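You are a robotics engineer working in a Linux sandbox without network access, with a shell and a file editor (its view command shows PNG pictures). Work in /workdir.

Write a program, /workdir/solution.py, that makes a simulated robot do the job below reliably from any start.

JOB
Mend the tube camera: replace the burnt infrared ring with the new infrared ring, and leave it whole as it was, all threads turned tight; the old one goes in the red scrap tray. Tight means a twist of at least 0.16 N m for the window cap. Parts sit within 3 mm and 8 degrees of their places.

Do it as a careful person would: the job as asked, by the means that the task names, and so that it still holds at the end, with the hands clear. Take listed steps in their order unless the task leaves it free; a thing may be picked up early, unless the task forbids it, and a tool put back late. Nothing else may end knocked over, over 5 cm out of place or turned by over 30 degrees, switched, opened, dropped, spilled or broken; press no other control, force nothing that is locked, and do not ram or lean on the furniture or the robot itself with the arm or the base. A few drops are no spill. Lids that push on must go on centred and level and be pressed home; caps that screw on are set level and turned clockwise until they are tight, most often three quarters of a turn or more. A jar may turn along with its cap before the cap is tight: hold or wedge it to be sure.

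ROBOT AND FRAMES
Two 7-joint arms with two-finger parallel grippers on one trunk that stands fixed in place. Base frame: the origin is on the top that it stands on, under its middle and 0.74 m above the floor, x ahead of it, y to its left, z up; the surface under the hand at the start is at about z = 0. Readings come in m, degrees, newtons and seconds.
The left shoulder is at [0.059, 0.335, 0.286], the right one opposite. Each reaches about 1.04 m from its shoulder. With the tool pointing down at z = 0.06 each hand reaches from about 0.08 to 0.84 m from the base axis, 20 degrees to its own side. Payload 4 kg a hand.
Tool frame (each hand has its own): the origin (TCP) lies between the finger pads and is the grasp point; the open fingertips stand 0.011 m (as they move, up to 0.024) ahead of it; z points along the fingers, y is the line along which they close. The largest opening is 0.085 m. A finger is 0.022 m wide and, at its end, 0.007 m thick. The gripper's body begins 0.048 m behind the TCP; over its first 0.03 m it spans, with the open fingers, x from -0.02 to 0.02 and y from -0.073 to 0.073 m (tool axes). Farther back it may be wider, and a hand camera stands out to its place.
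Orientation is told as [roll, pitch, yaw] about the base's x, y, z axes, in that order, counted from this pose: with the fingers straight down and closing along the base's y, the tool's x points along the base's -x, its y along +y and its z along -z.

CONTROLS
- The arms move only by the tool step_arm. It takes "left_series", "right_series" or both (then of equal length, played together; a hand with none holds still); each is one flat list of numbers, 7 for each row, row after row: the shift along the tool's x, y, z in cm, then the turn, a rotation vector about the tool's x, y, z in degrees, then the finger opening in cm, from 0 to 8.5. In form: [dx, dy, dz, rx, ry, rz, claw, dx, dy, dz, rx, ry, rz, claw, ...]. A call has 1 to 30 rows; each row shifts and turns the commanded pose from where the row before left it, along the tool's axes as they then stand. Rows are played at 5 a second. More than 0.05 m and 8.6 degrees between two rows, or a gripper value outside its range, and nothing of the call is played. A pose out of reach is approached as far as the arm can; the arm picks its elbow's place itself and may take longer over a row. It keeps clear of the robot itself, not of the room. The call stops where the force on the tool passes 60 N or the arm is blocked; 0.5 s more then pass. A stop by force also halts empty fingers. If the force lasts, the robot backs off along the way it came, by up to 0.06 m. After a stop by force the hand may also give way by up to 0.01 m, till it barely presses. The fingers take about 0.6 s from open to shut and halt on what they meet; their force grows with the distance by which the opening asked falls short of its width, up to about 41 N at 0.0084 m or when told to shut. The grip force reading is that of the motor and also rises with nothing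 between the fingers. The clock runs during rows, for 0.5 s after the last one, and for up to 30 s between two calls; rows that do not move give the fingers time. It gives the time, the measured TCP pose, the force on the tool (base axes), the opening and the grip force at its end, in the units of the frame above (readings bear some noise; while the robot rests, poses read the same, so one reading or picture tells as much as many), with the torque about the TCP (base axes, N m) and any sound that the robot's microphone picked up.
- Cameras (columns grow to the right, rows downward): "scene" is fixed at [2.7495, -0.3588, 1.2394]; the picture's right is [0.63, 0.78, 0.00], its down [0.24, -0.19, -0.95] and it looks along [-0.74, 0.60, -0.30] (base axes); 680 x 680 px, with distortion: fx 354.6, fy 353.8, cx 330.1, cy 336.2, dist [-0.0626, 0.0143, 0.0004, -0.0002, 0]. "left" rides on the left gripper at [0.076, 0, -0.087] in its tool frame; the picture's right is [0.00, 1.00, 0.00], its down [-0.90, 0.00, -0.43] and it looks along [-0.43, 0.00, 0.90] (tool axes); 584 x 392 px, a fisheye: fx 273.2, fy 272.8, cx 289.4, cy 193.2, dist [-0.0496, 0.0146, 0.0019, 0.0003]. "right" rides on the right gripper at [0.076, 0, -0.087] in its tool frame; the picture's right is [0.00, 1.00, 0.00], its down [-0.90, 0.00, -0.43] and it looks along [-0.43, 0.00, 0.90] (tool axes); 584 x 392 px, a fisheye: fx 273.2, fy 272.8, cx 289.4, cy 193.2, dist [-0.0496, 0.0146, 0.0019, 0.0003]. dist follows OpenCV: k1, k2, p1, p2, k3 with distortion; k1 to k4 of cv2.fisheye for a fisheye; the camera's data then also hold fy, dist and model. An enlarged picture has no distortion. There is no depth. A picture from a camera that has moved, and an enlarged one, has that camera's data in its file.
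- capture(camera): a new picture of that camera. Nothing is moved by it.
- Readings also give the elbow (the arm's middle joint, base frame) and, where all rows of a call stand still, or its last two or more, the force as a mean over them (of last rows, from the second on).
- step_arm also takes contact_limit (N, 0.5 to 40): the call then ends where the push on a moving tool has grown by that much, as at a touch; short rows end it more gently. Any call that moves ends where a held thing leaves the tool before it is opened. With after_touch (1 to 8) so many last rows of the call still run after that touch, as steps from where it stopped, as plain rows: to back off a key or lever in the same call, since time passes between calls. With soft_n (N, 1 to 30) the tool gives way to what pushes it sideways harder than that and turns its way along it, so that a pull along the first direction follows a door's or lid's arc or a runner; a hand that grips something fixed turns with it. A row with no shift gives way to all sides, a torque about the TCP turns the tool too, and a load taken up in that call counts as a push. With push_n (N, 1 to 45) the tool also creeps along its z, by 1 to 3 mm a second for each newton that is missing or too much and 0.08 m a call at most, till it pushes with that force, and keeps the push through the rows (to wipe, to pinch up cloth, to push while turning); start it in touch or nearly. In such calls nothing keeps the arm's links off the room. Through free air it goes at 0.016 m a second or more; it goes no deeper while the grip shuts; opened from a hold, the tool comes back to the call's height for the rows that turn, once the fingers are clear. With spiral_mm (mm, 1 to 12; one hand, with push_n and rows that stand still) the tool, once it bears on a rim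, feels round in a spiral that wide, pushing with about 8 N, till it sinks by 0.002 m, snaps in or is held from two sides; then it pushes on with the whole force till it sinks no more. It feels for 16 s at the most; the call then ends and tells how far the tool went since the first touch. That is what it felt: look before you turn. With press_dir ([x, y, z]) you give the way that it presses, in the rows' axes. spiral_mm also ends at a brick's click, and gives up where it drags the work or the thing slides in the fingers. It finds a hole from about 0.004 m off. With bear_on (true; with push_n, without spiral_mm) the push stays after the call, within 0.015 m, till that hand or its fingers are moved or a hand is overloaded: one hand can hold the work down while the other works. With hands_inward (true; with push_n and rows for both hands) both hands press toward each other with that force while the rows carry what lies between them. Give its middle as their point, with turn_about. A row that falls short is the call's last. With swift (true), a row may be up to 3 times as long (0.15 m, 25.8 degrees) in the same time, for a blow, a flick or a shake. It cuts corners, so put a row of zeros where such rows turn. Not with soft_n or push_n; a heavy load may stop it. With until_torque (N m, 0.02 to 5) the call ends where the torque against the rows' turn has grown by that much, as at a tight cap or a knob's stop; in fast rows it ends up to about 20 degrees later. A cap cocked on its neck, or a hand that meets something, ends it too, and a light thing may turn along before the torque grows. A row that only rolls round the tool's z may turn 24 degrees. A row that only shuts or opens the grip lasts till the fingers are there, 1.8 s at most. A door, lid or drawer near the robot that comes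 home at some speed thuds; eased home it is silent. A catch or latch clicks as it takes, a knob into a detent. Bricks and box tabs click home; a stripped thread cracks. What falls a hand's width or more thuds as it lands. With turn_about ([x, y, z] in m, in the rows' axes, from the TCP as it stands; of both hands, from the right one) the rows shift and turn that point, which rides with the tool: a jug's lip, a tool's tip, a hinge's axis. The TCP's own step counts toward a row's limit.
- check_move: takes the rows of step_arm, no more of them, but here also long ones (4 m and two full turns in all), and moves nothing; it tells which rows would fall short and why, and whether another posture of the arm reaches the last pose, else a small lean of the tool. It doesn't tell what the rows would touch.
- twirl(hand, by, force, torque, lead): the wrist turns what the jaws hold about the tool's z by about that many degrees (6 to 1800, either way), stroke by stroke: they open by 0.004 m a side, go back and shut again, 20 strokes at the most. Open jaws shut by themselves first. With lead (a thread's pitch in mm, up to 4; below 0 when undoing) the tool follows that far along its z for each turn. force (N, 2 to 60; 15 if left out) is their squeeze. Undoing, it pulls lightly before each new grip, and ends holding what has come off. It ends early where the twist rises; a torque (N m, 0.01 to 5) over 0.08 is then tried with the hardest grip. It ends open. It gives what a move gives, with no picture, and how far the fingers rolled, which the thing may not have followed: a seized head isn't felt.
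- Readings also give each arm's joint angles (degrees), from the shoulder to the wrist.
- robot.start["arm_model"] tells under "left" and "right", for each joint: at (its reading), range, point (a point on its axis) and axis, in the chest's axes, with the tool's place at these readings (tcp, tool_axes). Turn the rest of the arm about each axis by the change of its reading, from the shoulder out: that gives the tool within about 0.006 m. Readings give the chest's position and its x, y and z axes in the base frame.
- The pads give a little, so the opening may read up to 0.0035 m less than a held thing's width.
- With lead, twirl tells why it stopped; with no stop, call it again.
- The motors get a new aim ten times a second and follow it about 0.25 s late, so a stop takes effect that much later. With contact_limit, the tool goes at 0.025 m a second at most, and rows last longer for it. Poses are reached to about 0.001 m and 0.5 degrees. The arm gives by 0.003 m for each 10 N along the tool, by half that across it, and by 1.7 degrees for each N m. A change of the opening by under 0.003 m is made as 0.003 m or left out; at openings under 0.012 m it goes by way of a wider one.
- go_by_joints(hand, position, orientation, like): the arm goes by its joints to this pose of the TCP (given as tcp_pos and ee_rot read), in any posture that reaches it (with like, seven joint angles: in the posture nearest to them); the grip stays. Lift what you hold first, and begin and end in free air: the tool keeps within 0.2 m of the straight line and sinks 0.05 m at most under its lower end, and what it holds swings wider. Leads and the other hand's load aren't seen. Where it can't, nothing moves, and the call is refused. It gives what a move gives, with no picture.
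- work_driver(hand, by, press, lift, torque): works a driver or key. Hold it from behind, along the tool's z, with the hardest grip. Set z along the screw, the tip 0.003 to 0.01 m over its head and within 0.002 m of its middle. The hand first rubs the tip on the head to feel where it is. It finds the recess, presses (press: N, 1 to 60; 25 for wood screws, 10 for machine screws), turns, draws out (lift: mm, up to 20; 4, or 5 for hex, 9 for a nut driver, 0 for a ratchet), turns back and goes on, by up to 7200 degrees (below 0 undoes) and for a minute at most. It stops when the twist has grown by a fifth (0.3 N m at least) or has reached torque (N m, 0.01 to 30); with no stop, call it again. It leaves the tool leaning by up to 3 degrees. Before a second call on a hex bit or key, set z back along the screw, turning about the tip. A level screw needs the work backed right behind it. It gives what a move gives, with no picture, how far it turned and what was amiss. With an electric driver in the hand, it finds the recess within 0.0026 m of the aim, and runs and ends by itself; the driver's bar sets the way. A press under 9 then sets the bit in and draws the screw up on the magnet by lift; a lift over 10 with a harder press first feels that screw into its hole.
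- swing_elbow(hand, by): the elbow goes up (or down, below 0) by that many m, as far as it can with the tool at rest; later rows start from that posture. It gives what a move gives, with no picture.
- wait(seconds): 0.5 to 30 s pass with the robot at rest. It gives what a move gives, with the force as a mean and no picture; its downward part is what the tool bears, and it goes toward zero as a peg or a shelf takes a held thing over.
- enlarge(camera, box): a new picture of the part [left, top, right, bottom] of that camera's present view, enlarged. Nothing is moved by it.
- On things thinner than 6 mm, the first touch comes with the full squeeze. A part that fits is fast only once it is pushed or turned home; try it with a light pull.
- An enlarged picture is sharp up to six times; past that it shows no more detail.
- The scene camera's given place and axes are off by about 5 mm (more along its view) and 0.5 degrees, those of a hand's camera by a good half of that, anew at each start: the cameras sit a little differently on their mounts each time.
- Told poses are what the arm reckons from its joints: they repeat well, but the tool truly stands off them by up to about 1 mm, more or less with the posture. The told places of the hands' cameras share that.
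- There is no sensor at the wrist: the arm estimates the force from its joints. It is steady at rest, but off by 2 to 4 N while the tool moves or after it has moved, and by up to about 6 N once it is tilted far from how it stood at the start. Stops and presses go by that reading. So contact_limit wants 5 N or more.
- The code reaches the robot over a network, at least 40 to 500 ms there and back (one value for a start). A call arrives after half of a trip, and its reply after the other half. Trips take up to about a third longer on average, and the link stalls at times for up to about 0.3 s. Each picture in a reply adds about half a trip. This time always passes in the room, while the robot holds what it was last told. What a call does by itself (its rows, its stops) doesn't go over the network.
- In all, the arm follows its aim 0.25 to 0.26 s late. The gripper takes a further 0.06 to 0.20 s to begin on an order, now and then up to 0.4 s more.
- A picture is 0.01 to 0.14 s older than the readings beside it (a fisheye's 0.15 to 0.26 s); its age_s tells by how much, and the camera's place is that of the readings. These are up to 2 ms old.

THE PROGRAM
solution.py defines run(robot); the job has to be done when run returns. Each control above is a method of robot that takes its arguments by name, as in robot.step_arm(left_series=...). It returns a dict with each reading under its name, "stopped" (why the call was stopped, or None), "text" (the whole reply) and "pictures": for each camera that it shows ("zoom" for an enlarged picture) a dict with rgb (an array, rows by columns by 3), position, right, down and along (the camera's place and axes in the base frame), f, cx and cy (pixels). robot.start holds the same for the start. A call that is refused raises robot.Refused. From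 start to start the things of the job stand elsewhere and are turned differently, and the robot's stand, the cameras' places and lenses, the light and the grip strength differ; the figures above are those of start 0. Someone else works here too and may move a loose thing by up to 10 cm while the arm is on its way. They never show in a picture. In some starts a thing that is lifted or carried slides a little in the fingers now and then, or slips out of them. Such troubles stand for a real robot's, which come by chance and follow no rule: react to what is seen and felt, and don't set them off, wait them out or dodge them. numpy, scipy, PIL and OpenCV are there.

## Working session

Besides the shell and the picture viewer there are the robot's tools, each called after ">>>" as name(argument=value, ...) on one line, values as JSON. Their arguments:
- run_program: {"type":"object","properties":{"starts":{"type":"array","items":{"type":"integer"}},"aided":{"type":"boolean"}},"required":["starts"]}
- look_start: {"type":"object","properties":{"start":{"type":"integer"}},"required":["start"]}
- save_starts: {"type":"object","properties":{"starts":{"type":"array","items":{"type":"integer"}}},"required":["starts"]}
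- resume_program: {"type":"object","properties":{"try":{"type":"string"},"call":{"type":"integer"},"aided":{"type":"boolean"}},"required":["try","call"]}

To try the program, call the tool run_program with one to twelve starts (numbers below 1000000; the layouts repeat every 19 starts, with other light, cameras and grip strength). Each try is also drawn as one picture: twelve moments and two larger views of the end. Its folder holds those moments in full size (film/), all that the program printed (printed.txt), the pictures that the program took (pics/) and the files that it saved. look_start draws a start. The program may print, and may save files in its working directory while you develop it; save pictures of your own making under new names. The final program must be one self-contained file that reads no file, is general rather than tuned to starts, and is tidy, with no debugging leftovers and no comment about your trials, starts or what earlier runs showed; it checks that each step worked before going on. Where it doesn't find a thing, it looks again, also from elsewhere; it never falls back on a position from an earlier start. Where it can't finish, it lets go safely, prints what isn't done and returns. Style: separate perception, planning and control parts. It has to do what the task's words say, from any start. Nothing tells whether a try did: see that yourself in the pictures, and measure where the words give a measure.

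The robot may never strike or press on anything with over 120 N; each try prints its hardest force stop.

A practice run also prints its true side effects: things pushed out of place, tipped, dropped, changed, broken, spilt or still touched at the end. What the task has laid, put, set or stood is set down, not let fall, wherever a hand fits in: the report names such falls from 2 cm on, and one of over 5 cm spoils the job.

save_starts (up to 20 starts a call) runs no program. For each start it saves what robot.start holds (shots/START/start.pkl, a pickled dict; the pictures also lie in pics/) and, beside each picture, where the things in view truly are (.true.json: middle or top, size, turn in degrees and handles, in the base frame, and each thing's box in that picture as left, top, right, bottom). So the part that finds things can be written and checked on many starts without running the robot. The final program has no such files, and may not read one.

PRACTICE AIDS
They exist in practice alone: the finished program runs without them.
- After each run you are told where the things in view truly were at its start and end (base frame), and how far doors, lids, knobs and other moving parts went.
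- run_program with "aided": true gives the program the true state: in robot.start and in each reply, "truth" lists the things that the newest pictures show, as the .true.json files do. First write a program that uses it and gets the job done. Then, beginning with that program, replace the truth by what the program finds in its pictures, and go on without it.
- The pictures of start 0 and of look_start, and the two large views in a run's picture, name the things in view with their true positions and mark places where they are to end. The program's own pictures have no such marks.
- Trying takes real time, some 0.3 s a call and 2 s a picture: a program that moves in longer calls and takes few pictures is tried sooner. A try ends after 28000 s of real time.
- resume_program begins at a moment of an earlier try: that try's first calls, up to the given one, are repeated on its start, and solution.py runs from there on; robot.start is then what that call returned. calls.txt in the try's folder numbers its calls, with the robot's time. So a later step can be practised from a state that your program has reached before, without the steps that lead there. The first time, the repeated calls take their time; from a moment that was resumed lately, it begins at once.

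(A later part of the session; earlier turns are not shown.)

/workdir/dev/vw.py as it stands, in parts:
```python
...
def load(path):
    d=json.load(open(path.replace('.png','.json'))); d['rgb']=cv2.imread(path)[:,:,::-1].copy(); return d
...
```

```bash
cd /workdir && cat src/c_plan.py src/d_ctrl.py
```

```text
# =============================================================================
# Planning
# =============================================================================

FULL_OPENING = 85 * MM
WORK_YAW = 90.0             # at the tube camera: the hand's camera looks past the holding hand
YAWS = np.arange(-30.0, 291.0, 10.0)
WRIST_HEIGHT = 0.31         # over the TCP, with the fingers down
WRIST_REACH = 0.725         # from the shoulder
VIEWPOINTS = (((0.47, 0.05, 0.30), 0.0), ((0.58, 0.08, 0.28), 180.0), ((0.55, 0.27, 0.28), 180.0),
              ((0.52, 0.20, 0.26), 270.0), ((0.50, -0.06, 0.26), 180.0), ((0.46, 0.0, 0.26), 90.0))


def fingertip_reach(opening):
    """How far the fingertips stand ahead of the TCP; they swing forward as they shut."""
    swing = np.sqrt(57.1 ** 2 - (37.6 - (FULL_OPENING - opening) / MM / 2) ** 2) - 43
    return (11 + 0.922 * swing) * MM


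def hang(part):
    """How far a held part's foot is under the TCP."""
    return part.bite + fingertip_reach(2 * part.radius)


def wide_opening(part):
    return min(2 * part.radius + 16 * MM, FULL_OPENING)


def downward(yaw):
    """The tool's axes with the fingers straight down."""
    return np.column_stack([-heading(yaw), heading(yaw + 90), -UP])


def sideways():
    """The tool's axes for holding the body: fingers along the base's y and a little down, camera on top."""
    fingers = np.array([0.0, np.cos(np.radians(8)), -np.sin(np.radians(8))])
    closing = np.array([1.0, 0.0, 0.0])
    return np.column_stack([np.cross(closing, fingers), closing, fingers])


def hand_discs(opening):
    """A downward hand as upright cylinders: rows of tool x, tool y, radius, lower end over the TCP."""
    finger = [(opening / 2 + 0.005, 0.0125, -fingertip_reach(opening)), (opening / 2 + 0.016, 0.019, -0.005),
              (0.052, 0.022, 0.03)]
    return np.array([(0.0, sign * y, radius, low) for sign in (-1, 1) for y, radius, low in finger]
                    + [(0.0, 0.0, 0.03, 0.048), (0.0, 0.0, 0.048, 0.075), (0.085, 0.0, 0.028, 0.065),
                       (0.06, 0.0, 0.05, 0.12), (-0.05, 0.0, 0.025, 0.09)])


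def clearance(tcp, yaw, opening, obstacles):
    """The least level gap between a downward hand and obstacles: rows of x, y, radius, top."""
    discs = hand_discs(opening)
    places = tcp + discs[:, :2] @ downward(yaw)[:, :2].T
    gaps = gap(places[:, None], obstacles[None]) - discs[:, 2:3] - obstacles[:, 2]
    return np.min(gaps, where=obstacles[:, 3] + 4 * MM > tcp[2] + discs[:, 3:4], initial=1.0)


def gap_to_way(points, start, end):
    """Level distance of points from the straight way between two places."""
    way = (end - start)[:2]
    share = np.clip((points[:, :2] - start[:2]) @ way / max(way @ way, 1e-9), 0, 1)
    return gap(points, start[:2] + share[:, None] * way)


class Scene:
    """What is known of the bench, and the choices that follow from it."""

    def __init__(self, shoulder):
        self.shoulder = shoulder
        self.tube = None                    # the middle of its foot
        self.tube_held = False
        self.built_in = [OLD_RING, DIFFUSER, COLLAR, CAP, SHADE]
        self.loose = {}                     # part: the middle of its foot
        self.tray = None
        self.bare = np.zeros((len(TABLE_XS), len(TABLE_YS)), bool)

    def seat(self, part):
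        return self.tube + part.seat * UP

    def tube_top(self):
        return self.tube[2] + max(part.seat + part.height for part in [LENS, *self.built_in])

    def tube_obstacles(self):
        """The tube camera and the hand that holds it."""
        if self.tube is None:
            return []
        x, y, z = self.tube
        rows = [(x, y, TUBE.radius, z + 0.01), (x, y, SHADE.radius, self.tube_top())]
        if self.tube_held:
            rows += [(x + aside, y - back, radius, z + top) for aside, back, radius, top in (
                (-0.035, 0.0, 0.02, 0.065), (0.035, 0.0, 0.02, 0.065), (-0.05, 0.04, 0.028, 0.075),
                (0.05, 0.04, 0.028, 0.075), (0.0, 0.105, 0.035, 0.16), (0.0, 0.11, 0.06, 0.11),
                (0.0, 0.19, 0.06, 0.15), (0.0, 0.28, 0.07, 0.18))]
        return rows

    def part_obstacles(self, but=None):
        return [(*foot[:2], part.radius, foot[2] + part.height) for part, foot in self.loose.items() if part is not but]

    def tray_obstacles(self):
        if self.tray is None:
            return []
        shares = np.linspace(-0.5, 0.5, 9)
        rim = [(a, b) for a in shares for b in shares if 0.5 in (abs(a), abs(b))]
        sides = heading(self.tray.turn + np.array([90, 0])) * np.array(TRAY_SIZE)[:, None]
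        return [(x, y, 2 * MM, z) for x, y, z in self.tray.middle + np.array(rim) @ sides]

    def obstacles(self, but=None):
        """Everything that a hand has to keep clear of, with the leaflet at the near end of the bench."""
        leaflet = [(TABLE_XS[0], y, 0.03, 0.1) for y in np.arange(-0.36, 0.37, 0.04)]
        return np.array(self.tube_obstacles() + self.part_obstacles(but) + self.tray_obstacles() + leaflet)

    def in_reach(self, tcp):
        return np.linalg.norm(tcp + WRIST_HEIGHT * UP - self.shoulder, axis=-1) <= WRIST_REACH

    def workable(self, foot):
        """Whether the working hand reaches all that it has to over a tube camera that stands there."""
        return self.in_reach(foot + (TUBE.height + hang(SHADE) + 5 * MM) * UP)

    def nearest_in_reach(self, tcp):
        inward = at_height(self.shoulder - tcp, 0.0) / gap(self.shoulder, tcp)
        return next(point for point in tcp + np.arange(0, 0.5, 0.005)[:, None] * inward if self.in_reach(point))

    def safe_height(self, start, end):
        """The height over which fingers and load pass clear of everything between two places."""
        obstacles = np.array(self.tube_obstacles()).reshape(-1, 4)
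        near = gap_to_way(obstacles, start, end) < obstacles[:, 2] + 0.06
        loose_top = BOARD_TOP + (TUBE.height if self.tube is None else SHADE.height)
        return np.max(obstacles[near, 3], initial=loose_top) + 12 * MM

    def best_yaw(self, part, foot, preferred, bumps=()):
        """The yaw nearest to the preferred one at which the open hand has room round a part."""
        obstacles = np.vstack([self.obstacles(but=part), *bumps])
        tcp = foot + hang(part) * UP
        return max(YAWS, key=lambda yaw: min(clearance(tcp, yaw, wide_opening(part), obstacles), 15 * MM)
                   - 3 * MM * abs(yaw - preferred) / 180)

    def free_spot(self, part):
        """The place on bare, even ground that is nearest to the tube camera and leaves room for the hand."""
        room = cv2.distanceTransform(np.pad(self.bare, 1).astype(np.uint8), cv2.DIST_L2, 5)[1:-1, 1:-1] * MM
        i, j = (8 * np.argwhere(room[::8, ::8] > part.radius + 8 * MM)).T
        spots = np.column_stack([TABLE_XS[i], TABLE_YS[j], np.full(len(i), BOARD_TOP)])
        spots = spots[self.workable(spots - 0.01 * heading(135)) & (spots[:, 0] > TABLE_XS[0] + 0.13)
                      & ((spots[:, 1] > self.tube[1] - 0.03) | (part is TUBE))]
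        if len(spots) == 0:
            raise Trouble(f"there is no free place for the {part.name}")
        things = self.part_obstacles(but=part) + ([] if part is TUBE else self.tube_obstacles())
        wanted = [0.055 if max(top, part.height) > 0.04 else 0.035 for *_, top in things]
        wanted += [0.035] * len(self.tray_obstacles())
        obstacles = np.array(things + self.tray_obstacles())
        spare = (gap(spots[:, None], obstacles[None]) - obstacles[:, 2] - part.radius - wanted).min(axis=1)
        return spots[np.argmax(20 * np.minimum(spare, 0) - gap(spots, self.tube))]

    def rule_out(self, spot, radius):
        x, y = np.meshgrid(TABLE_XS, TABLE_YS, indexing="ij")
        self.bare &= np.hypot(x - spot[0], y - spot[1]) > radius

    def in_tray(self, point):
        inside = np.abs(heading(self.tray.turn + np.array([90, 0])) @ (point - self.tray.middle))
        return bool(np.all(inside < np.array(TRAY_SIZE) / 2 - OLD_RING.radius / 2))


# =============================================================================
# Control
# =============================================================================

TOUCH_FORCE = 6.0           # N
GIVE = 0.7 * MM             # of a stretched arm, up or down, for each newton


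class Hand:
    """An arm with its gripper. Rows are steps from the pose last told, so it keeps track of that aim."""

    def __init__(self, robot, side):
        self.robot, self.side, self.reply = robot, side, robot.start
        self.aim, self.axes = self.position, self.measured_axes
        self.opening = min(self.width, FULL_OPENING)
        self.load = None

    def reading(self, name):
        return np.array(self.reply[f"{self.side}_{name}"])

    @property
    def position(self):
        return self.reading("tcp_pos")

    @property
    def measured_axes(self):
        return Rotation.from_euler("xyz", self.reading("ee_rot"), degrees=True).as_matrix() @ downward(0.0)

    @property
    def width(self):
        return float(self.reading("grip_width"))

    @property
    def force(self):
        return self.reading("ft_force")

    def call(self, control, **arguments):
        self.reply = getattr(self.robot, control)(**arguments)
        return self.reply["stopped"]

    def call_camera(self, control, **arguments):
        return getattr(self.robot, control)(camera=self.side, **arguments)["pictures"]

    def track(self):
        """Draw the aim toward the readings of an unloaded arm: a little, or all the way if it is clearly off."""
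        if np.linalg.norm(self.force) > TOUCH_FORCE:
            return
        shift = self.position - self.aim
        turn = Rotation.from_matrix(self.measured_axes @ self.axes.T).as_rotvec(degrees=True)
        self.aim = self.aim + shift * (1.0 if np.linalg.norm(shift) > 2.5 * MM else 0.25)
        turn = turn * (1.0 if np.linalg.norm(turn) > 1.5 else 0.25)
        self.axes = Rotation.from_rotvec(turn, degrees=True).as_matrix() @ self.axes

    def play(self, rows, **options):
        series = [float(value) for row in rows for value in (*row, self.opening * 100)]
        return self.call("step_arm", **{f"{self.side}_series": series}, **options)

    def move(self, position, axes=None, step=0.04, **options):
        """Go straight to a pose. Returns why the move was stopped, or None."""
        shift = position - self.aim
        turn = Rotation.from_matrix(self.axes.T @ (self.axes if axes is None else axes)).as_rotvec(degrees=True)
        count = int(np.ceil(max(np.linalg.norm(shift) / step, np.linalg.norm(turn) / 8, 1)))
        stopped = None
        for first in range(0, count, 30):
            rows = []
            for _ in range(min(30, count - first)):
                rows.append([*(self.axes.T @ shift / count * 100), *(turn / count)])
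                self.aim = self.aim + shift / count
                self.axes = self.axes @ Rotation.from_rotvec(turn / count, degrees=True).as_matrix()
            stopped = self.play(rows, **options)
            if stopped:
                self.aim = self.aim + shift * ((self.position - self.aim) @ shift) / max(shift @ shift, 1e-12)
                break
        self.track()
        if self.load and not self.holds():
            part, self.load = self.load, None
            raise Slipped(f"the {part.name} slipped out of the fingers")
        return stopped

    def glide(self, position, axes=None, step=0.04):
        """A move through free air."""
        stopped = self.move(position, axes, step)
        if stopped or np.linalg.norm(self.position - position) > 8 * MM:
            raise Trouble(f"the {self.side} hand fell short of its goal ({stopped})")

    def feel(self, position, step=3 * MM):
        """Go slowly toward a position, up to a touch. Returns whether it touched."""
        return self.move(position, step=step, contact_limit=TOUCH_FORCE) is not None

    def grip(self, opening):
        self.opening = opening
        self.play([[0] * 6] * 3)

    def holds(self):
        return self.reading("grasp_force") > 1.0 and self.width > 0.015

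    def release(self, opening):
        self.load = None
        self.grip(opening)


class Worker(Hand):
    """The left hand, which works from above."""

    def __init__(self, robot):
        super().__init__(robot, "left")

    @property
    def yaw(self):
        """Counted on through whole turns, by the last joint."""
        rough = 145 - self.reading("joint angles")[6]
        return rough + wrap(np.degrees(np.arctan2(-self.axes[1, 0], -self.axes[0, 0])) - rough)

    @property
    def droop(self):
        """How far the fingers, or what they hold, reach under the TCP."""
        return hang(self.load) + 5 * MM if self.load else fingertip_reach(self.opening)

    def go(self, position, yaw):
        start, start_yaw = self.aim, self.yaw
        legs = int(abs(yaw - start_yaw) // 170) + 1
        for share in np.arange(1, legs + 1) / legs:
            self.glide(start + share * (position - start), downward(start_yaw + share * (yaw - start_yaw)))

    def push(self, force):
        """Press down with that force, then ease off. Returns whether something snapped in."""
        self.play([[0] * 6] * 20, push_n=force)
        snapped = "snap" in self.reply["text"]
        for _ in range(8):
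            if self.force[2] < 3:
                break
            self.move(self.aim + 0.7 * GIVE * self.force[2] * UP, step=3 * MM)
        self.aim = at_height(self.aim, self.position[2])
        return snapped

    def twirl(self, by, **options):
        """Turn the held cap along its thread. Returns why that ended, or None if it is to go on."""
        stopped = self.call("twirl", hand=self.side, by=by, lead=float(np.sign(by) * THREAD_PITCH / MM), **options)
        self.track()
        self.opening = min(self.width, FULL_OPENING)
        return stopped


class Holder(Hand):
    """The right hand, which holds the tube camera's body from the side."""

    STANDBY = np.array([0.44, -0.36, 0.28])

    def __init__(self, robot):
        super().__init__(robot, "right")

    def stand_by(self):
        self.glide(self.STANDBY, downward(-90.0))

    def place_for(self, tube, back=0.0, up=0.0):
        return tube + np.array([0.0, -4 * MM - back, BODY_GRIP_HEIGHT + up])

    def withdraw(self):
        """Open, and go back and up, clear of the body."""
        self.release(FULL_OPENING)
        self.move(self.aim + np.array([0.0, -0.08, 5 * MM]), step=0.015)
        self.move(self.aim + np.array([0.0, -0.06, 0.09]))
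```

```bash
cd /workdir && cat src/e_job.py; cat dev/patch.py dev/short.py
```

```text
# =============================================================================
# The job
# =============================================================================

TRIES = 5
LOOK_HEIGHT = 45 * MM       # of the TCP over a part that is looked at
CAP_TORQUE = 0.28           # N m


class Job:
    def __init__(self, robot):
        self.worker, self.holder = Worker(robot), Holder(robot)
        self.eye = Eye(self.worker)
        shoulder = np.add(robot.start["chest position"], robot.start["arm_model"]["left"]["point"][1])
        self.scene = Scene(shoulder)
        self.tube_home = None       # where the tube camera stood, if it had to be brought nearer
        self.lamp_angle = 0.0       # of the lamps in the tube camera
        self.yaws = {}              # at which loose parts were set down

    def steps(self):
        return [("find the tube camera, the new ring and the tray", self.survey),
                ("take hold of the tube camera", self.hold_tube),
                ("measure the tube camera", self.calibrate),
                ("take off the sun shade", lambda: self.remove(SHADE)),
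                ("unscrew the window cap", lambda: self.remove(CAP)),
                ("take off the lens collar", lambda: self.remove(COLLAR)),
                ("take off the lamp diffuser", lambda: self.remove(DIFFUSER)),
                ("lay the burnt ring in the scrap tray", self.scrap_old_ring),
                ("fit the new ring", lambda: self.install(NEW_RING)),
                ("fit the lamp diffuser", lambda: self.install(DIFFUSER)),
                ("fit the lens collar", lambda: self.install(COLLAR)),
                ("screw the window cap tight", lambda: self.install(CAP)),
                ("press on the sun shade", lambda: self.install(SHADE)),
                ("leave the tube camera in its place", self.leave_tube)]

    # ---- getting about and finding things -----------------------------------

    def fly(self, position, yaw, opening=None):
        """Take the working hand to a pose, over whatever stands near the way. Returns whether it got there."""
        worker = self.worker
        height = max(self.scene.safe_height(worker.aim, position) + worker.droop, position[2])
        if worker.aim[2] < height - 5 * MM:
            worker.glide(at_height(worker.aim, height))
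        worker.opening = worker.opening if opening is None else opening
        worker.go(at_height(position, height), yaw)
        return height < position[2] + MM or not worker.feel(position, step=5 * MM)

    def views(self):
        """Wide pictures of the bench, from one viewpoint after another."""
        for position, yaw in VIEWPOINTS:
            self.fly(self.scene.nearest_in_reach(np.array(position)), yaw, None if self.worker.load else FULL_OPENING)
            yield self.eye.wide()

    def spot_part(self, view, part, z):
        """Where a wide picture shows a part, as confirmed by an enlarged one; or None."""
        for _, foot in likely_places(view, part, z):
            fix = self.eye.measure(part, foot, 10 * MM, 8 * MM)
            if fix and abs(fix.foot[2] - z) < 20 * MM:
                return fix.foot
        return None

    def spot_tube(self, view):
        shade = self.spot_part(view, SHADE, BOARD_TOP + SHADE.seat)
        return None if shade is None else at_height(shade, BOARD_TOP)

    def survey(self):
        scene = self.scene
        self.holder.stand_by()
        ring = None
        for count, view in enumerate(self.views(), 1):
            scene.bare |= bare_ground(view)
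            scene.tray = find_tray(view, 0.3) or scene.tray
            scene.tube = self.spot_tube(view) if scene.tube is None else scene.tube
            ring = self.spot_part(view, NEW_RING, BOARD_TOP) if ring is None else ring
            if count >= 2 and scene.tray and scene.tube is not None and ring is not None:
                scene.loose[NEW_RING] = ring
                return
        raise Trouble("not all of them are in sight")

    def search(self, part):
        """Find a loose part that is not where it was thought to be."""
        for view in self.views():
            foot = self.spot_part(view, part, BOARD_TOP / 2)
            if foot is not None:
                self.scene.loose[part] = foot
                return
        raise Trouble(f"the {part.name} is nowhere to be seen")

    # ---- the tube camera's body ---------------------------------------------

    def tube_has_moved(self):
        """Look at the tube camera again and note its place."""
        scene, before = self.scene, self.scene.tube
        fix = self.eye.measure(SHADE, scene.seat(SHADE), 12 * MM, 8 * MM)
        if fix:
            scene.tube = at_height(fix.foot, before[2])
        else:
            scene.tube = next((tube for tube in map(self.spot_tube, self.views()) if tube is not None), None)
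        if scene.tube is None:
            raise Trouble("the tube camera is nowhere to be seen")
        return fix is None or gap(scene.tube, before) > 8 * MM

    def watch_tube(self):
        self.fly(self.scene.nearest_in_reach(self.scene.tube + np.array([-0.03, 0.04, 0.24])), 180.0)

    def grip_body(self):
        """One approach of the holding hand, watched from above. Returns whether it holds the body."""
        scene, holder = self.scene, self.holder
        self.watch_tube()
        self.tube_has_moved()
        holder.glide(holder.place_for(scene.tube, 0.16, 0.11), sideways())
        if self.tube_has_moved():
            return False
        for back, up in ((0.075, 5 * MM), (0.0, 0.0)):
            if holder.feel(holder.place_for(scene.tube, back, up), step=5 * MM) or self.tube_has_moved():
                holder.withdraw()
                return False
        holder.grip(0.0)
        if abs(holder.width - BODY_WIDTH) > 4 * MM:
            holder.withdraw()
            return False
        scene.tube_held = True
        return True

    def carry_tube(self, spot):
        scene, holder = self.scene, self.holder
        low = np.array(scene.part_obstacles() + scene.tray_obstacles())
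        near = gap_to_way(low, scene.tube, spot) < low[:, 2] + TUBE.radius + 5 * MM
        lift = np.max(low[near, 3], initial=BOARD_TOP) + 8 * MM - scene.tube[2]
        start = holder.aim
        holder.glide(start + lift * UP, step=4 * MM)
        holder.glide(start + at_height(spot - scene.tube, lift), step=0.012)
        holder.feel(at_height(holder.aim, BODY_GRIP_HEIGHT - 5 * MM))
        scene.tube = at_height(spot, scene.tube[2] + holder.position[2] - start[2])

    def hold_tube(self):
        if not any(self.grip_body() for _ in range(TRIES)):
            raise Trouble("the right hand did not get hold of its body")
        if not self.scene.workable(self.scene.tube):
            self.tube_home = self.scene.tube
            self.carry_tube(self.scene.free_spot(TUBE))
        self.holder.move(self.holder.aim - 1.5 * MM * UP)

    def calibrate(self):
        """Find the true axis and height of the tube camera, and with them the error of the camera's mount.

        That error cancels between looks from opposite sides; the height is felt with the fingertips.
        """
        scene, worker = self.scene, self.worker
        feet = []
        for yaw in (WORK_YAW + 180, WORK_YAW):
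            self.fly(scene.seat(SHADE) + (SHADE.height + LOOK_HEIGHT) * UP, yaw, FULL_OPENING)
            fix = self.eye.measure(SHADE, scene.seat(SHADE), 12 * MM, 8 * MM)
            if fix is None:
                raise Trouble("the sun shade's rim does not show")
            feet.append(fix.foot)
        scene.tube = np.mean(feet, axis=0) - SHADE.seat * UP
        foot = at_height(scene.tube, self.feel_top(SHADE) - SHADE.height)
        self.eye.mount_error += downward(WORK_YAW).T @ (foot - at_height(feet[1], np.mean(feet, axis=0)[2]))
        scene.tube = foot - SHADE.seat * UP

    def feel_top(self, part):
        """The height at which the fingertips touch the top of a part on the tube camera."""
        worker = self.worker
        opening = max(2 * part.radius - 10 * MM, 16 * MM)
        top = self.scene.seat(part) + (part.height + fingertip_reach(opening)) * UP
        self.fly(at_height(top, max(worker.aim[2], top[2] + 12 * MM)), worker.yaw, opening)
        if not worker.feel(top - 10 * MM * UP):
            raise Trouble(f"the fingertips did not meet the {part.name}")
        return worker.position[2] - fingertip_reach(opening)

    def find_axis(self):
        """Note where the tube camera's axis now is, by its topmost round mark."""
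        scene = self.scene
        mark = next((part for part in (SHADE, CAP) if part in scene.built_in), LENS)
        fix = self.eye.measure(mark, scene.seat(mark), 8 * MM, 0.0)
        if fix:
            scene.tube = at_height(fix.foot, scene.tube[2])
        return fix is not None

    def leave_tube(self):
        self.fly(self.scene.nearest_in_reach(self.scene.tube + np.array([-0.08, 0.15, 0.27])), WORK_YAW, FULL_OPENING)
        if self.tube_home is not None:
            self.carry_tube(self.tube_home)
        self.holder.withdraw()
        self.scene.tube_held = False

    # ---- taking and setting down parts --------------------------------------

    def grasp(self, part, foot, on_ground=False):
        """Come down round a part and shut the fingers. Returns whether they hold it."""
        worker = self.worker
        worker.glide(at_height(foot, worker.aim[2]))
        if on_ground and part.bite < 5 * MM:
            tips = foot + fingertip_reach(worker.opening) * UP
            if not worker.feel(tips - 5 * MM * UP) or worker.position[2] > tips[2] + 4 * MM:
                return False
            worker.move(foot + (worker.position[2] - tips[2] + hang(part)) * UP)
        elif worker.feel(foot + hang(part) * UP):
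            return False
        worker.grip(2 * part.radius - part.squeeze)
        if worker.holds() and abs(worker.width - 2 * part.radius + MM) < 3 * MM:
            worker.load = part
            return True
        worker.release(wide_opening(part))
        return False

    def pick_up(self, part):
        """Take a loose part, wherever it now is."""
        scene, worker = self.scene, self.worker
        bumps = []
        for _ in range(2 * TRIES):
            if part not in scene.loose:
                self.search(part)
            place = scene.loose[part]
            yaw = scene.best_yaw(part, place, self.yaws.get(part, WORK_YAW), bumps)
            self.fly(place + (part.height + LOOK_HEIGHT) * UP, yaw, wide_opening(part))
            fix = self.eye.measure(part, place, 12 * MM, 6 * MM)
            if fix is None:
                del scene.loose[part]
                continue
            scene.loose[part] = fix.foot
            if gap(fix.foot, place) > 8 * MM:
                continue
            if self.grasp(part, fix.foot, on_ground=True):
                del scene.loose[part]
                worker.glide(worker.aim + 15 * MM * UP, step=8 * MM)
                return
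            bumps += [(*(place + sign * worker.opening / 2 * heading(yaw + 90))[:2], 5 * MM, place[2] + 0.02)
                      for sign in (-1, 1)]
        raise Trouble(f"the {part.name} could not be picked up")

    def set_down(self, part, spot, yaw, levels):
        """Lower the held part till it stands, and let go if that is at one of the levels. Returns whether it did."""
        worker = self.worker
        if not self.fly(at_height(spot, max(levels) + hang(part) + 25 * MM), yaw):
            return False
        held = self.eye.measure(part, worker.position - hang(part) * UP, 8 * MM, 6 * MM, likely_level=True)
        offset = held.foot - worker.position if held else -hang(part) * UP
        touched = worker.feel(at_height(worker.aim, min(levels) - offset[2] - 6 * MM))
        foot = worker.position + offset
        if not touched or foot[2] > max(levels) + 5 * MM:
            return False
        worker.release(wide_opening(part) - 4 * MM)
        worker.glide(at_height(worker.aim, foot[2] + part.height + LOOK_HEIGHT), step=0.02)
        self.scene.loose[part], self.yaws[part] = foot, yaw
        return True

    def park(self, part):
        scene = self.scene
        for _ in range(TRIES):
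            spot = scene.free_spot(part)
            if self.set_down(part, spot, scene.best_yaw(part, spot, WORK_YAW), (0.0, BOARD_TOP)):
                return
            scene.rule_out(spot, 0.04)
        raise Trouble(f"the {part.name} could not be set down")

    # ---- taking the tube camera apart ---------------------------------------

    def inspect(self, part):
        """Look at the tube camera from close above. Returns the part's place on it, or None."""
        scene = self.scene
        top = max(scene.tube_top(), scene.seat(part)[2] + part.height)
        self.fly(at_height(scene.tube, top + LOOK_HEIGHT), WORK_YAW, wide_opening(part))
        return self.eye.measure(part, scene.seat(part), 8 * MM, 6 * MM)

    def pull_shade(self):
        """Pull it out of its catch, while the other hand bears down on the body as hard as it is pulled."""
        worker, holder = self.worker, self.holder
        worker.grip(0.0)
        rest, free, borne = holder.aim, worker.position[2] + 25 * MM, 0.0
        try:
            for _ in range(24):
                if worker.position[2] > free or worker.move(worker.aim + 4 * MM * UP, step=2 * MM):
                    break
                pull = max(-worker.force[2] - 3, 0.0)
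                if abs(pull - borne) > 2:
                    holder.move(rest - GIVE * pull * UP, step=4 * MM)
                    borne = pull
        finally:
            holder.move(rest, step=4 * MM)

    def unscrew_cap(self):
        worker = self.worker
        for _ in range(TRIES):
            if "come off" in (worker.twirl(-1080, force=30) or ""):
                worker.grip(2 * CAP.radius - CAP.squeeze)
                return
        worker.release(wide_opening(CAP))
        raise Trouble("the window cap does not come off its thread")

    def take_off(self, part):
        """Take the topmost part off the tube camera."""
        scene, worker = self.scene, self.worker
        for _ in range(TRIES):
            fix = self.inspect(part)
            if fix is None or not self.find_axis():
                continue
            if part is OLD_RING:
                self.lamp_angle = fix.lamp_angle
            if not self.grasp(part, scene.seat(part)):
                continue
            if part is SHADE:
                self.pull_shade()
            if part is CAP:
                self.unscrew_cap()
            scene.built_in.remove(part)
            worker.glide(at_height(worker.aim, scene.tube_top() + hang(part) + 10 * MM), step=6 * MM)
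            return
        raise Trouble(f"the {part.name} could not be taken off")

    def find_slipped(self, part):
        """A part that slipped has fallen back on the tube camera, or lies somewhere on the bench."""
        scene = self.scene
        if part not in scene.built_in:
            scene.built_in.append(part)
        if self.inspect(part) is None:
            scene.built_in.remove(part)
            self.search(part)

    def remove(self, part):
        for _ in range(TRIES):
            try:
                self.take_off(part)
                self.park(part)
            except Slipped:
                self.find_slipped(part)
            if part in self.scene.loose:
                return
        raise Trouble(f"the {part.name} keeps slipping")

    def look_at_tray(self):
        """Note where the tray is, as seen from straight above."""
        scene = self.scene
        for _ in range(TRIES):
            before = scene.tray.middle
            self.fly(scene.nearest_in_reach(at_height(before + 0.04 * heading(WORK_YAW), 0.16)), WORK_YAW)
            tray = find_tray(self.eye.wide(), 0.2)
            scene.tray = tray or next(filter(None, (find_tray(view, 0.3) for view in self.views())), scene.tray)
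            if tray and gap(tray.middle, before) < 0.025:
                return
        raise Trouble("the scrap tray is nowhere to be seen")

    def lay_in_tray(self):
        scene = self.scene
        for _ in range(TRIES):
            self.look_at_tray()
            spot = at_height(scene.tray.middle, BOARD_TOP + 4 * MM)
            yaw = scene.best_yaw(OLD_RING, spot, WORK_YAW + wrap(scene.tray.turn, 180))
            if self.set_down(OLD_RING, spot, yaw, (4 * MM, spot[2])):
                return
        raise Trouble("the burnt ring could not be laid in the tray")

    def scrap_old_ring(self):
        scene = self.scene
        for _ in range(TRIES):
            try:
                if OLD_RING in scene.built_in:
                    self.take_off(OLD_RING)
                else:
                    self.pick_up(OLD_RING)
                self.lay_in_tray()
                fix = self.eye.measure(OLD_RING, scene.loose[OLD_RING], 12 * MM, 6 * MM, likely_level=True)
                if fix is None:
                    self.search(OLD_RING)
            except Slipped:
                self.find_slipped(OLD_RING)
            if OLD_RING in scene.loose:
                self.look_at_tray()
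                if scene.in_tray(scene.loose[OLD_RING]):
                    return
        raise Trouble("the burnt ring does not lie in the tray")

    # ---- building it up again -----------------------------------------------

    def slide_on(self, part):
        """Line the held part up with the tube camera and lower it till it bears. Returns whether it went in."""
        scene, worker = self.scene, self.worker
        beside = at_height(scene.tube + 0.06 * heading(WORK_YAW), scene.tube_top() + hang(part) + 17 * MM)
        self.fly(beside, WORK_YAW)
        if not self.find_axis():
            return False
        held = self.eye.measure(part, worker.position - hang(part) * UP, 8 * MM, 6 * MM, likely_level=True)
        if held is None:
            return False
        grip = worker.measured_axes.T @ (held.foot - worker.position)
        turn = wrap(self.lamp_angle - held.lamp_angle, 360 / LAMP_COUNT) if part.lamps else 0.0
        upright = Rotation.from_rotvec(np.cross(held.axis, UP)).as_matrix()
        axes = Rotation.from_euler("z", turn, degrees=True).as_matrix() @ upright @ downward(WORK_YAW)
        over = at_height(scene.tube, scene.tube_top() + 8 * MM) - axes @ grip
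        worker.glide(at_height(over, max(over[2], worker.aim[2])), axes)
        seated = scene.seat(part) - axes @ grip
        worker.feel(seated - 2 * MM * UP)
        return worker.position[2] < seated[2] + 3 * MM + (THREAD_LENGTH if part is CAP else 0.0)

    def tighten_cap(self):
        worker = self.worker
        worker.load = None
        for _ in range(TRIES):
            if "torque asked" in (worker.twirl(1500, force=20, torque=CAP_TORQUE) or ""):
                worker.release(wide_opening(CAP))
                return
        raise Trouble("the window cap does not come tight")

    def press_shade(self):
        worker = self.worker
        worker.push(25)
        worker.release(wide_opening(SHADE))

    def install(self, part):
        scene, worker = self.scene, self.worker
        for _ in range(TRIES):
            try:
                if worker.load is None:
                    self.pick_up(part)
                if not self.slide_on(part):
                    continue
                if part is CAP:
                    self.tighten_cap()
                elif part is SHADE:
                    self.press_shade()
                else:
                    worker.release(wide_opening(part))
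                scene.built_in.append(part)
            except Slipped:
                self.find_slipped(part)
            if part in scene.built_in:
                fix = self.inspect(part)
                if fix and abs(fix.foot[2] - scene.seat(part)[2]) < 2 * MM:
                    return
                raise Trouble(f"the {part.name} is not on its seat")
        raise Trouble(f"the {part.name} does not go on")

    # ---- giving up ----------------------------------------------------------

    def let_go(self):
        """Set down what the working hand holds, and take both hands away."""
        worker = self.worker
        if worker.load:
            self.park(worker.load)
        worker.release(FULL_OPENING if worker.width > 0.06 else worker.width + 0.016)
        worker.move(at_height(worker.aim, max(worker.aim[2], 0.22)))
        if self.scene.tube_held:
            self.leave_tube()


def run(robot):
    job = Job(robot)
    steps = job.steps()
    for number, (name, step) in enumerate(steps):
        try:
            step()
        except (Trouble, robot.Refused) as trouble:
            print(f"Could not {name}: {trouble}.")
            print("Not done: " + "; ".join(name for name, _ in steps[number:]) + ".")
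            try:
                job.let_go()
            except (Trouble, robot.Refused) as second:
                print(f"The hands could not be cleared: {second}.")
            return
    print("The tube camera is mended and the burnt ring lies in the scrap tray.")


# ---------------- DEV PATCH ----------------
import time as _time
np.set_printoptions(precision=4, suppress=True, linewidth=200)
_T0=_time.time(); _N=[0]; _TRUTH={}
_call=Hand.call
def _logcall(self, control, **a):
    st=_call(self, control, **a); _N[0]+=1; r=self.reply
    for t in r.get('truth',[]) or []:
        if 'centre' in t: _TRUTH[t['name']]=(t,_N[0])
    if control in('step_arm','twirl'):
        k={x:y for x,y in a.items() if not x.endswith('series') and x!='hand'}
        n=len(a.get(self.side+'_series',[]))//7
        heard=[l for l in r['text'].split('\n') if 'heard' in l or 'rolled' in l]
        print('   #%d T%.0f t%.0f %s %s n%d %s p%s r%s F%s Tz%.2f w%.1f g%.1f j7 %.0f %s %s'%(_N[0],_time.time()-_T0,r['time'],self.side[0],control[:4],n,k or '',self.position,self.reading('ee_rot'),self.force,self.reading('ft_torque')[2],self.width*1000,self.reading('grasp_force'),self.reading('joint angles')[6],('STOP '+(st[:16] if 'as much as was asked' in st else st[:300])) if st else '',heard or ''))
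    return st
Hand.call=_logcall
def _logcam(self, control, **a):
    r=getattr(self.robot, control)(camera=self.side, **a); _N[0]+=1
    for t in r.get('truth',[]) or []:
        if 'centre' in t: _TRUTH[t['name']]=(t,_N[0])
    if control=='capture': print('  #%d capture'%_N[0])
    return r['pictures']
Hand.call_camera=_logcam
_meas=Eye.measure
def _logmeas(self, part, guess, spread, rise, likely_level=False):
    f=_meas(self, part, guess, spread, rise, likely_level)
    name='tube camera' if part is LENS else part.name; s=''
    if name in _TRUTH and _TRUTH[name][1]==_N[0]:
        t=_TRUTH[name][0]; tf=np.array([*t['centre'][:2],t['foot_top_z'][1 if part is LENS else 0]])
        s=' true %s yaw %s tilt %s'%(tf,t['yaw'],t['tilt'])+(' ERR %s'%np.round((f.foot-tf)*1000,1) if f else '')
    print('  #%d MEAS %s guess %s -> %s%s'%(_N[0],part.name,guess,('%s lean %s sup %.2f lamp %.1f'%(f.foot,np.round(np.degrees(f.axis[:2]),1),f.support,f.lamp_angle)) if f else 'NONE',s))
    if f is None and s and _FALLBACK and gap(tf,guess)<spread and abs(tf[2]-guess[2])<0.008 and t['tilt']<10:
        print('  FALLBACK'); f=Fix(tf,UP,1.0,wrap(t['yaw'],30))
    return f
_FALLBACK=True
Eye.measure=_logmeas
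def _wrap(cls,name):
    fn=getattr(cls,name)
    def g(self,*a,**k):
        d=' '.join(x.name if isinstance(x,Part) else str(x) for x in a if not isinstance(x,(View,list)))
        print('>',name,d)
        try: r=fn(self,*a,**k)
        except Trouble as e: print('<',name,'RAISED',type(e).__name__,e); raise
        if r is not None and not isinstance(r,Fix): print('<',name,r)
        return r
    setattr(cls,name,g)
for _n in [n for n in vars(Job) if callable(getattr(Job,n)) and n not in('__init__','steps','fly','views','inspect','find_axis','spot_tube','tube_has_moved')]: _wrap(Job,_n)
for _n in ('free_spot','best_yaw'): _wrap(Scene,_n)
_cal=Job.calibrate
def _c(self):
    _cal(self); print('MOUNT',self.eye.mount_error*1000,'tube',self.scene.tube)
Job.calibrate=_c
_run=run
def run(robot):
    t=_time.time(); _run(robot); print('REAL %.0f s, calls %d'%(_time.time()-t,_N[0]))
_steps=Job.steps
Job.steps=lambda self: _steps(self)[:4]
```

```bash
cd /workdir && ls; ls shots | head -50 | tr '\n' ' '; ls runs; cat dev/stat.py; cat dev/t2.py | head -60; cat shots/0/pics/*left*.true.json | head -c 3000
```

```text
__pycache__
build.sh
dev
pics
runs
shots
solution.py
src
start0
0 1 10 11 12 13 14 15 16 17 18 2 3 4 5 6 7 8 9 002_start0
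003_start0
004_start3
005_start3
006_start3
007_start3
008_start3
009_start3
010_start3
011_start3
012_start3
013_start3
014_start3
015_start0
015_start1
015_start12
015_start14
015_start17
015_start2
015_start4
015_start5
015_start7
015_start9
import numpy as np
# planar static model: shoulder torque for a hand leaning back toward the shoulder
def cap(r,lean,z=0.137,tmax=39,g=9.81):
    L1,L2,L3=.421,.314,.31; a=np.radians(lean)
    w=np.array([r-L3*np.sin(a), z+L3*np.cos(a)-.286]); D=np.hypot(*w)
    if D>L1+L2: return np.nan,np.nan,np.nan
    el=np.arctan2(w[1],w[0])+np.arccos((L1**2+D**2-L2**2)/(2*L1*D)); e=L1*np.array([np.cos(el),np.sin(el)])
    f=(w-e)/L2; t=np.array([np.sin(a),-np.cos(a)])
    m=[(1.16,e[0]*.1/.421),(1.16,e[0]*.327/.421),(.93,e[0]+f[0]*.075),(.68,e[0]+f[0]*.272),(.68,w[0]+t[0]*.045),(.5,w[0]+t[0]*.135),(1.15,w[0]+t[0]*.22)]
    tg=g*sum(k*x for k,x in m); tw=g*(.68*.045+.5*.135+1.15*.22)*t[0]
    j6=np.degrees(np.arctan2(f[1],f[0])-np.arctan2(t[1],t[0]))
    return (tmax-tg)/r, (9-tw)/max(L3*t[0],1e-6), j6
for r in (.5,.55,.6,.62,.65,.675,.72):
    print(r,' | '.join('%d: %.0f w%.0f j6 %.0f'%(l,cap(r,l)[0],min(cap(r,l)[1],99),cap(r,l)[2]) for l in (0,15,25,35,45,55)))
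import sys,pickle,json,time
exec(open('src/a_head.py').read()+open('src/b_perc.py').read())
sys.path.insert(0,'dev'); from vw import load
R='runs/008_start3/pics/'
cases=[(R+'081',COLLAR,[.552,-.048,.117]),(R+'081',LENS,[.552,-.048,.125]),(R+'091',COLLAR,[.552,-.047,.134]),(R+'100',COLLAR,[.48,.13,.009]),
(R+'104',DIFFUSER,[.552,-.048,.108]),(R+'104',LENS,[.552,-.048,.125]),(R+'113',DIFFUSER,[.552,-.046,.136]),(R+'122',DIFFUSER,[.61,.05,.009]),
(R+'127',OLD_RING,[.552,-.048,.097]),(R+'127',LENS,[.552,-.048,.125]),(R+'136',OLD_RING,[.553,-.046,.137]),(R+'145',OLD_RING,[.631,.12,.009])]
ims=[]
for f,part,g in cases:
    p=load(f+'_zoom.png'); v=View(p,np.array([0,0,.0025])); g=np.array(g); out=f[-3:]+' '+part.name
    for rise,lean in ((0,False),(0.004,False),(0.004,True)):
        if part is LENS and lean: continue
        t=time.time(); x=measure_part(v,part,g+[.002,-.002,0],0.008,rise,lean)
        out+='\n     '+(('%s ax %s sup %.2f lamp %.1f'%(np.round((x.foot-g)*1000,2),np.round(np.degrees(x.axis[:2]),1),x.support,x.lamp_angle)) if x else 'None')+' %.2fs'%(time.time()-t)
    print(out, tint_at(v,part,g))
{"time_s": 0.0, "things": [{"name": "tube camera", "centre": [0.441, 0.063, 0.067], "size": [0.086, 0.086, 0.116], "yaw": 104.0, "tilt": 0, "foot_top_z": [0.009, 0.125], "box": [162, 121, 216, 178]}, {"name": "new infrared ring", "centre": [0.613, 0.021, 0.015], "size": [0.041, 0.041, 0.011], "yaw": 139.0, "tilt": 0, "foot_top_z": [0.009, 0.02]}, {"name": "window cap", "centre": [0.441, 0.063, 0.111], "size": [0.052, 0.052, 0.043], "yaw": 104.0, "tilt": 0, "foot_top_z": [0.089, 0.132], "box": [137, 160, 173, 199]}, {"name": "sun shade", "centre": [0.441, 0.063, 0.111], "size": [0.059, 0.059, 0.064], "yaw": 104.0, "tilt": 0, "foot_top_z": [0.079, 0.143], "box": [130,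 142, 192, 207]}, {"name": "red scrap tray", "top": [0.654, 0.136, 0.013], "size": [0.092, 0.102], "yaw": 82.0}, {"name": "grey job board", "centre": [0.516, -0.016, 0.005], "size": [0.58, 0.27, 0.009], "yaw": 89.0, "tilt": 0, "foot_top_z": [0.0, 0.009], "box": [39, 105, 328, 261]}, {"name": "tube camera leaflet", "centre": [0.21, -0.014, 0.133], "size": [0.42, 0.193, 0.265], "yaw": 95.0, "tilt": 0, "foot_top_z": [0.0, 0.265], "box": [-5, -105, 283, 126]}, {"name": "red scrap tray", "centre": [0.655, 0.136, 0.02], "size": [0.1, 0.11, 0.022], "yaw": 82.0, "tilt": 8, "foot_top_z": [0.0, 0.039], "box": [214, 236, 274, 289]}]}
```

```bash
cd /workdir && cat > dev/layouts.py <<'E'
import json,glob,numpy as np,cv2
S=np.array([.059,.335])
tiles=[]
for s in range(19):
    T={}
    for f in glob.glob(f'shots/{s}/pics/*.true.json'):
        for t in json.load(open(f))['things']:
            if 'centre' in t: T[t['name']]=t
    im=np.full((330,450,3),255,np.uint8)
    P=lambda p:(int(225-p[1]*500),int(330-(p[0]-.15)*500))
    for n,c in(('grey job board',(200,200,200)),('tube camera leaflet',(200,120,0)),('red scrap tray',(0,0,255))):
        if n not in T: continue
        t=T[n]; a=np.radians(t['yaw']); u=np.array([np.cos(a),np.sin(a)]); v=np.array([-u[1],u[0]])
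        pts=np.array([P(np.array(t['centre'][:2])+i*u*t['size'][0]/2+j*v*t['size'][1]/2) for i,j in((1,1),(1,-1),(-1,-1),(-1,1))])
        cv2.fillPoly(im,[pts],c)
    for n,c in(('tube camera',(0,0,0)),('new infrared ring',(0,160,0))):
        t=T[n]; cv2.circle(im,P(t['centre']),int(t['size'][0]*250),c,-1)
    for r in(.5,.55,.6): cv2.circle(im,P(S),int(r*500),(180,0,180),1)
    tb=np.array(T['tube camera']['centre'][:2]); r=np.linalg.norm(tb-S)
    cv2.putText(im,f'{s} r={r:.2f}',(5,20),0,.7,(0,0,0),2)
    print(s,tb,round(r,3),'ring',T['new infrared ring']['centre'],'tray',T['red scrap tray']['centre'],T['red scrap tray']['tilt'],[k for k in T if k not in('tube camera','new infrared ring','window cap','sun shade','red scrap tray','grey job board','tube camera leaflet')])
    tiles.append(im)
tiles.append(tiles[0]*0)
cv2.imwrite('pics/layouts.png',np.vstack([np.hstack(tiles[i:i+4]) for i in range(0,20,4)]))
E
python3 dev/layouts.py
```

```text
0 [0.441 0.063] 0.469 ring [0.613, 0.021, 0.015] tray [0.655, 0.136, 0.02] 8 []
1 [ 0.506 -0.079] 0.609 ring [0.404, -0.021, 0.015] tray [0.536, 0.1, 0.02] 0 []
2 [ 0.468 -0.016] 0.539 ring [0.651, 0.058, 0.015] tray [0.546, 0.117, 0.02] 0 []
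3 [ 0.552 -0.047] 0.624 ring [0.536, 0.107, 0.015] tray [0.545, 0.198, 0.02] 0 []
4 [ 0.491 -0.067] 0.59 ring [0.483, 0.079, 0.015] tray [0.52, 0.184, 0.02] 0 []
5 [ 0.528 -0.066] 0.617 ring [0.614, 0.115, 0.015] tray [0.589, 0.226, 0.02] 0 []
6 [0.463 0.05 ] 0.494 ring [0.563, 0.079, 0.015] tray [0.583, 0.195, 0.02] 0 []
7 [ 0.602 -0.065] 0.674 ring [0.521, 0.126, 0.015] tray [0.44, -0.018, 0.02] 0 []
8 [ 0.498 -0.057] 0.589 ring [0.649, 0.025, 0.015] tray [0.489, 0.08, 0.02] 0 []
9 [ 0.51  -0.062] 0.601 ring [0.453, 0.062, 0.015] tray [0.636, 0.095, 0.02] 0 []
10 [ 0.546 -0.062] 0.628 ring [0.543, 0.121, 0.015] tray [0.446, 0.06, 0.02] 0 []
11 [ 0.478 -0.058] 0.574 ring [0.612, 0.116, 0.015] tray [0.525, 0.208, 0.02] 0 []
12 [ 0.584 -0.064] 0.659 ring [0.648, 0.058, 0.015] tray [0.576, 0.209, 0.02] 0 []
13 [ 0.443 -0.063] 0.553 ring [0.454, 0.074, 0.015] tray [0.558, 0.147, 0.02] 0 []
14 [ 0.605 -0.136] 0.721 ring [0.623, -0.034, 0.015] tray [0.509, -0.011, 0.02] 0 []
15 [ 0.456 -0.052] 0.554 ring [0.448, 0.094, 0.015] tray [0.585, 0.19, 0.02] 0 []
16 [ 0.479 -0.064] 0.579 ring [0.629, 0.068, 0.015] tray [0.47, 0.084, 0.02] 0 []
17 [ 0.455 -0.157] 0.632 ring [0.639, 0.078, 0.015] tray [0.497, 0.031, 0.02] 0 []
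18 [ 0.541 -0.046] 0.614 ring [0.646, 0.083, 0.015] tray [0.497, 0.153, 0.02] 0 []
```

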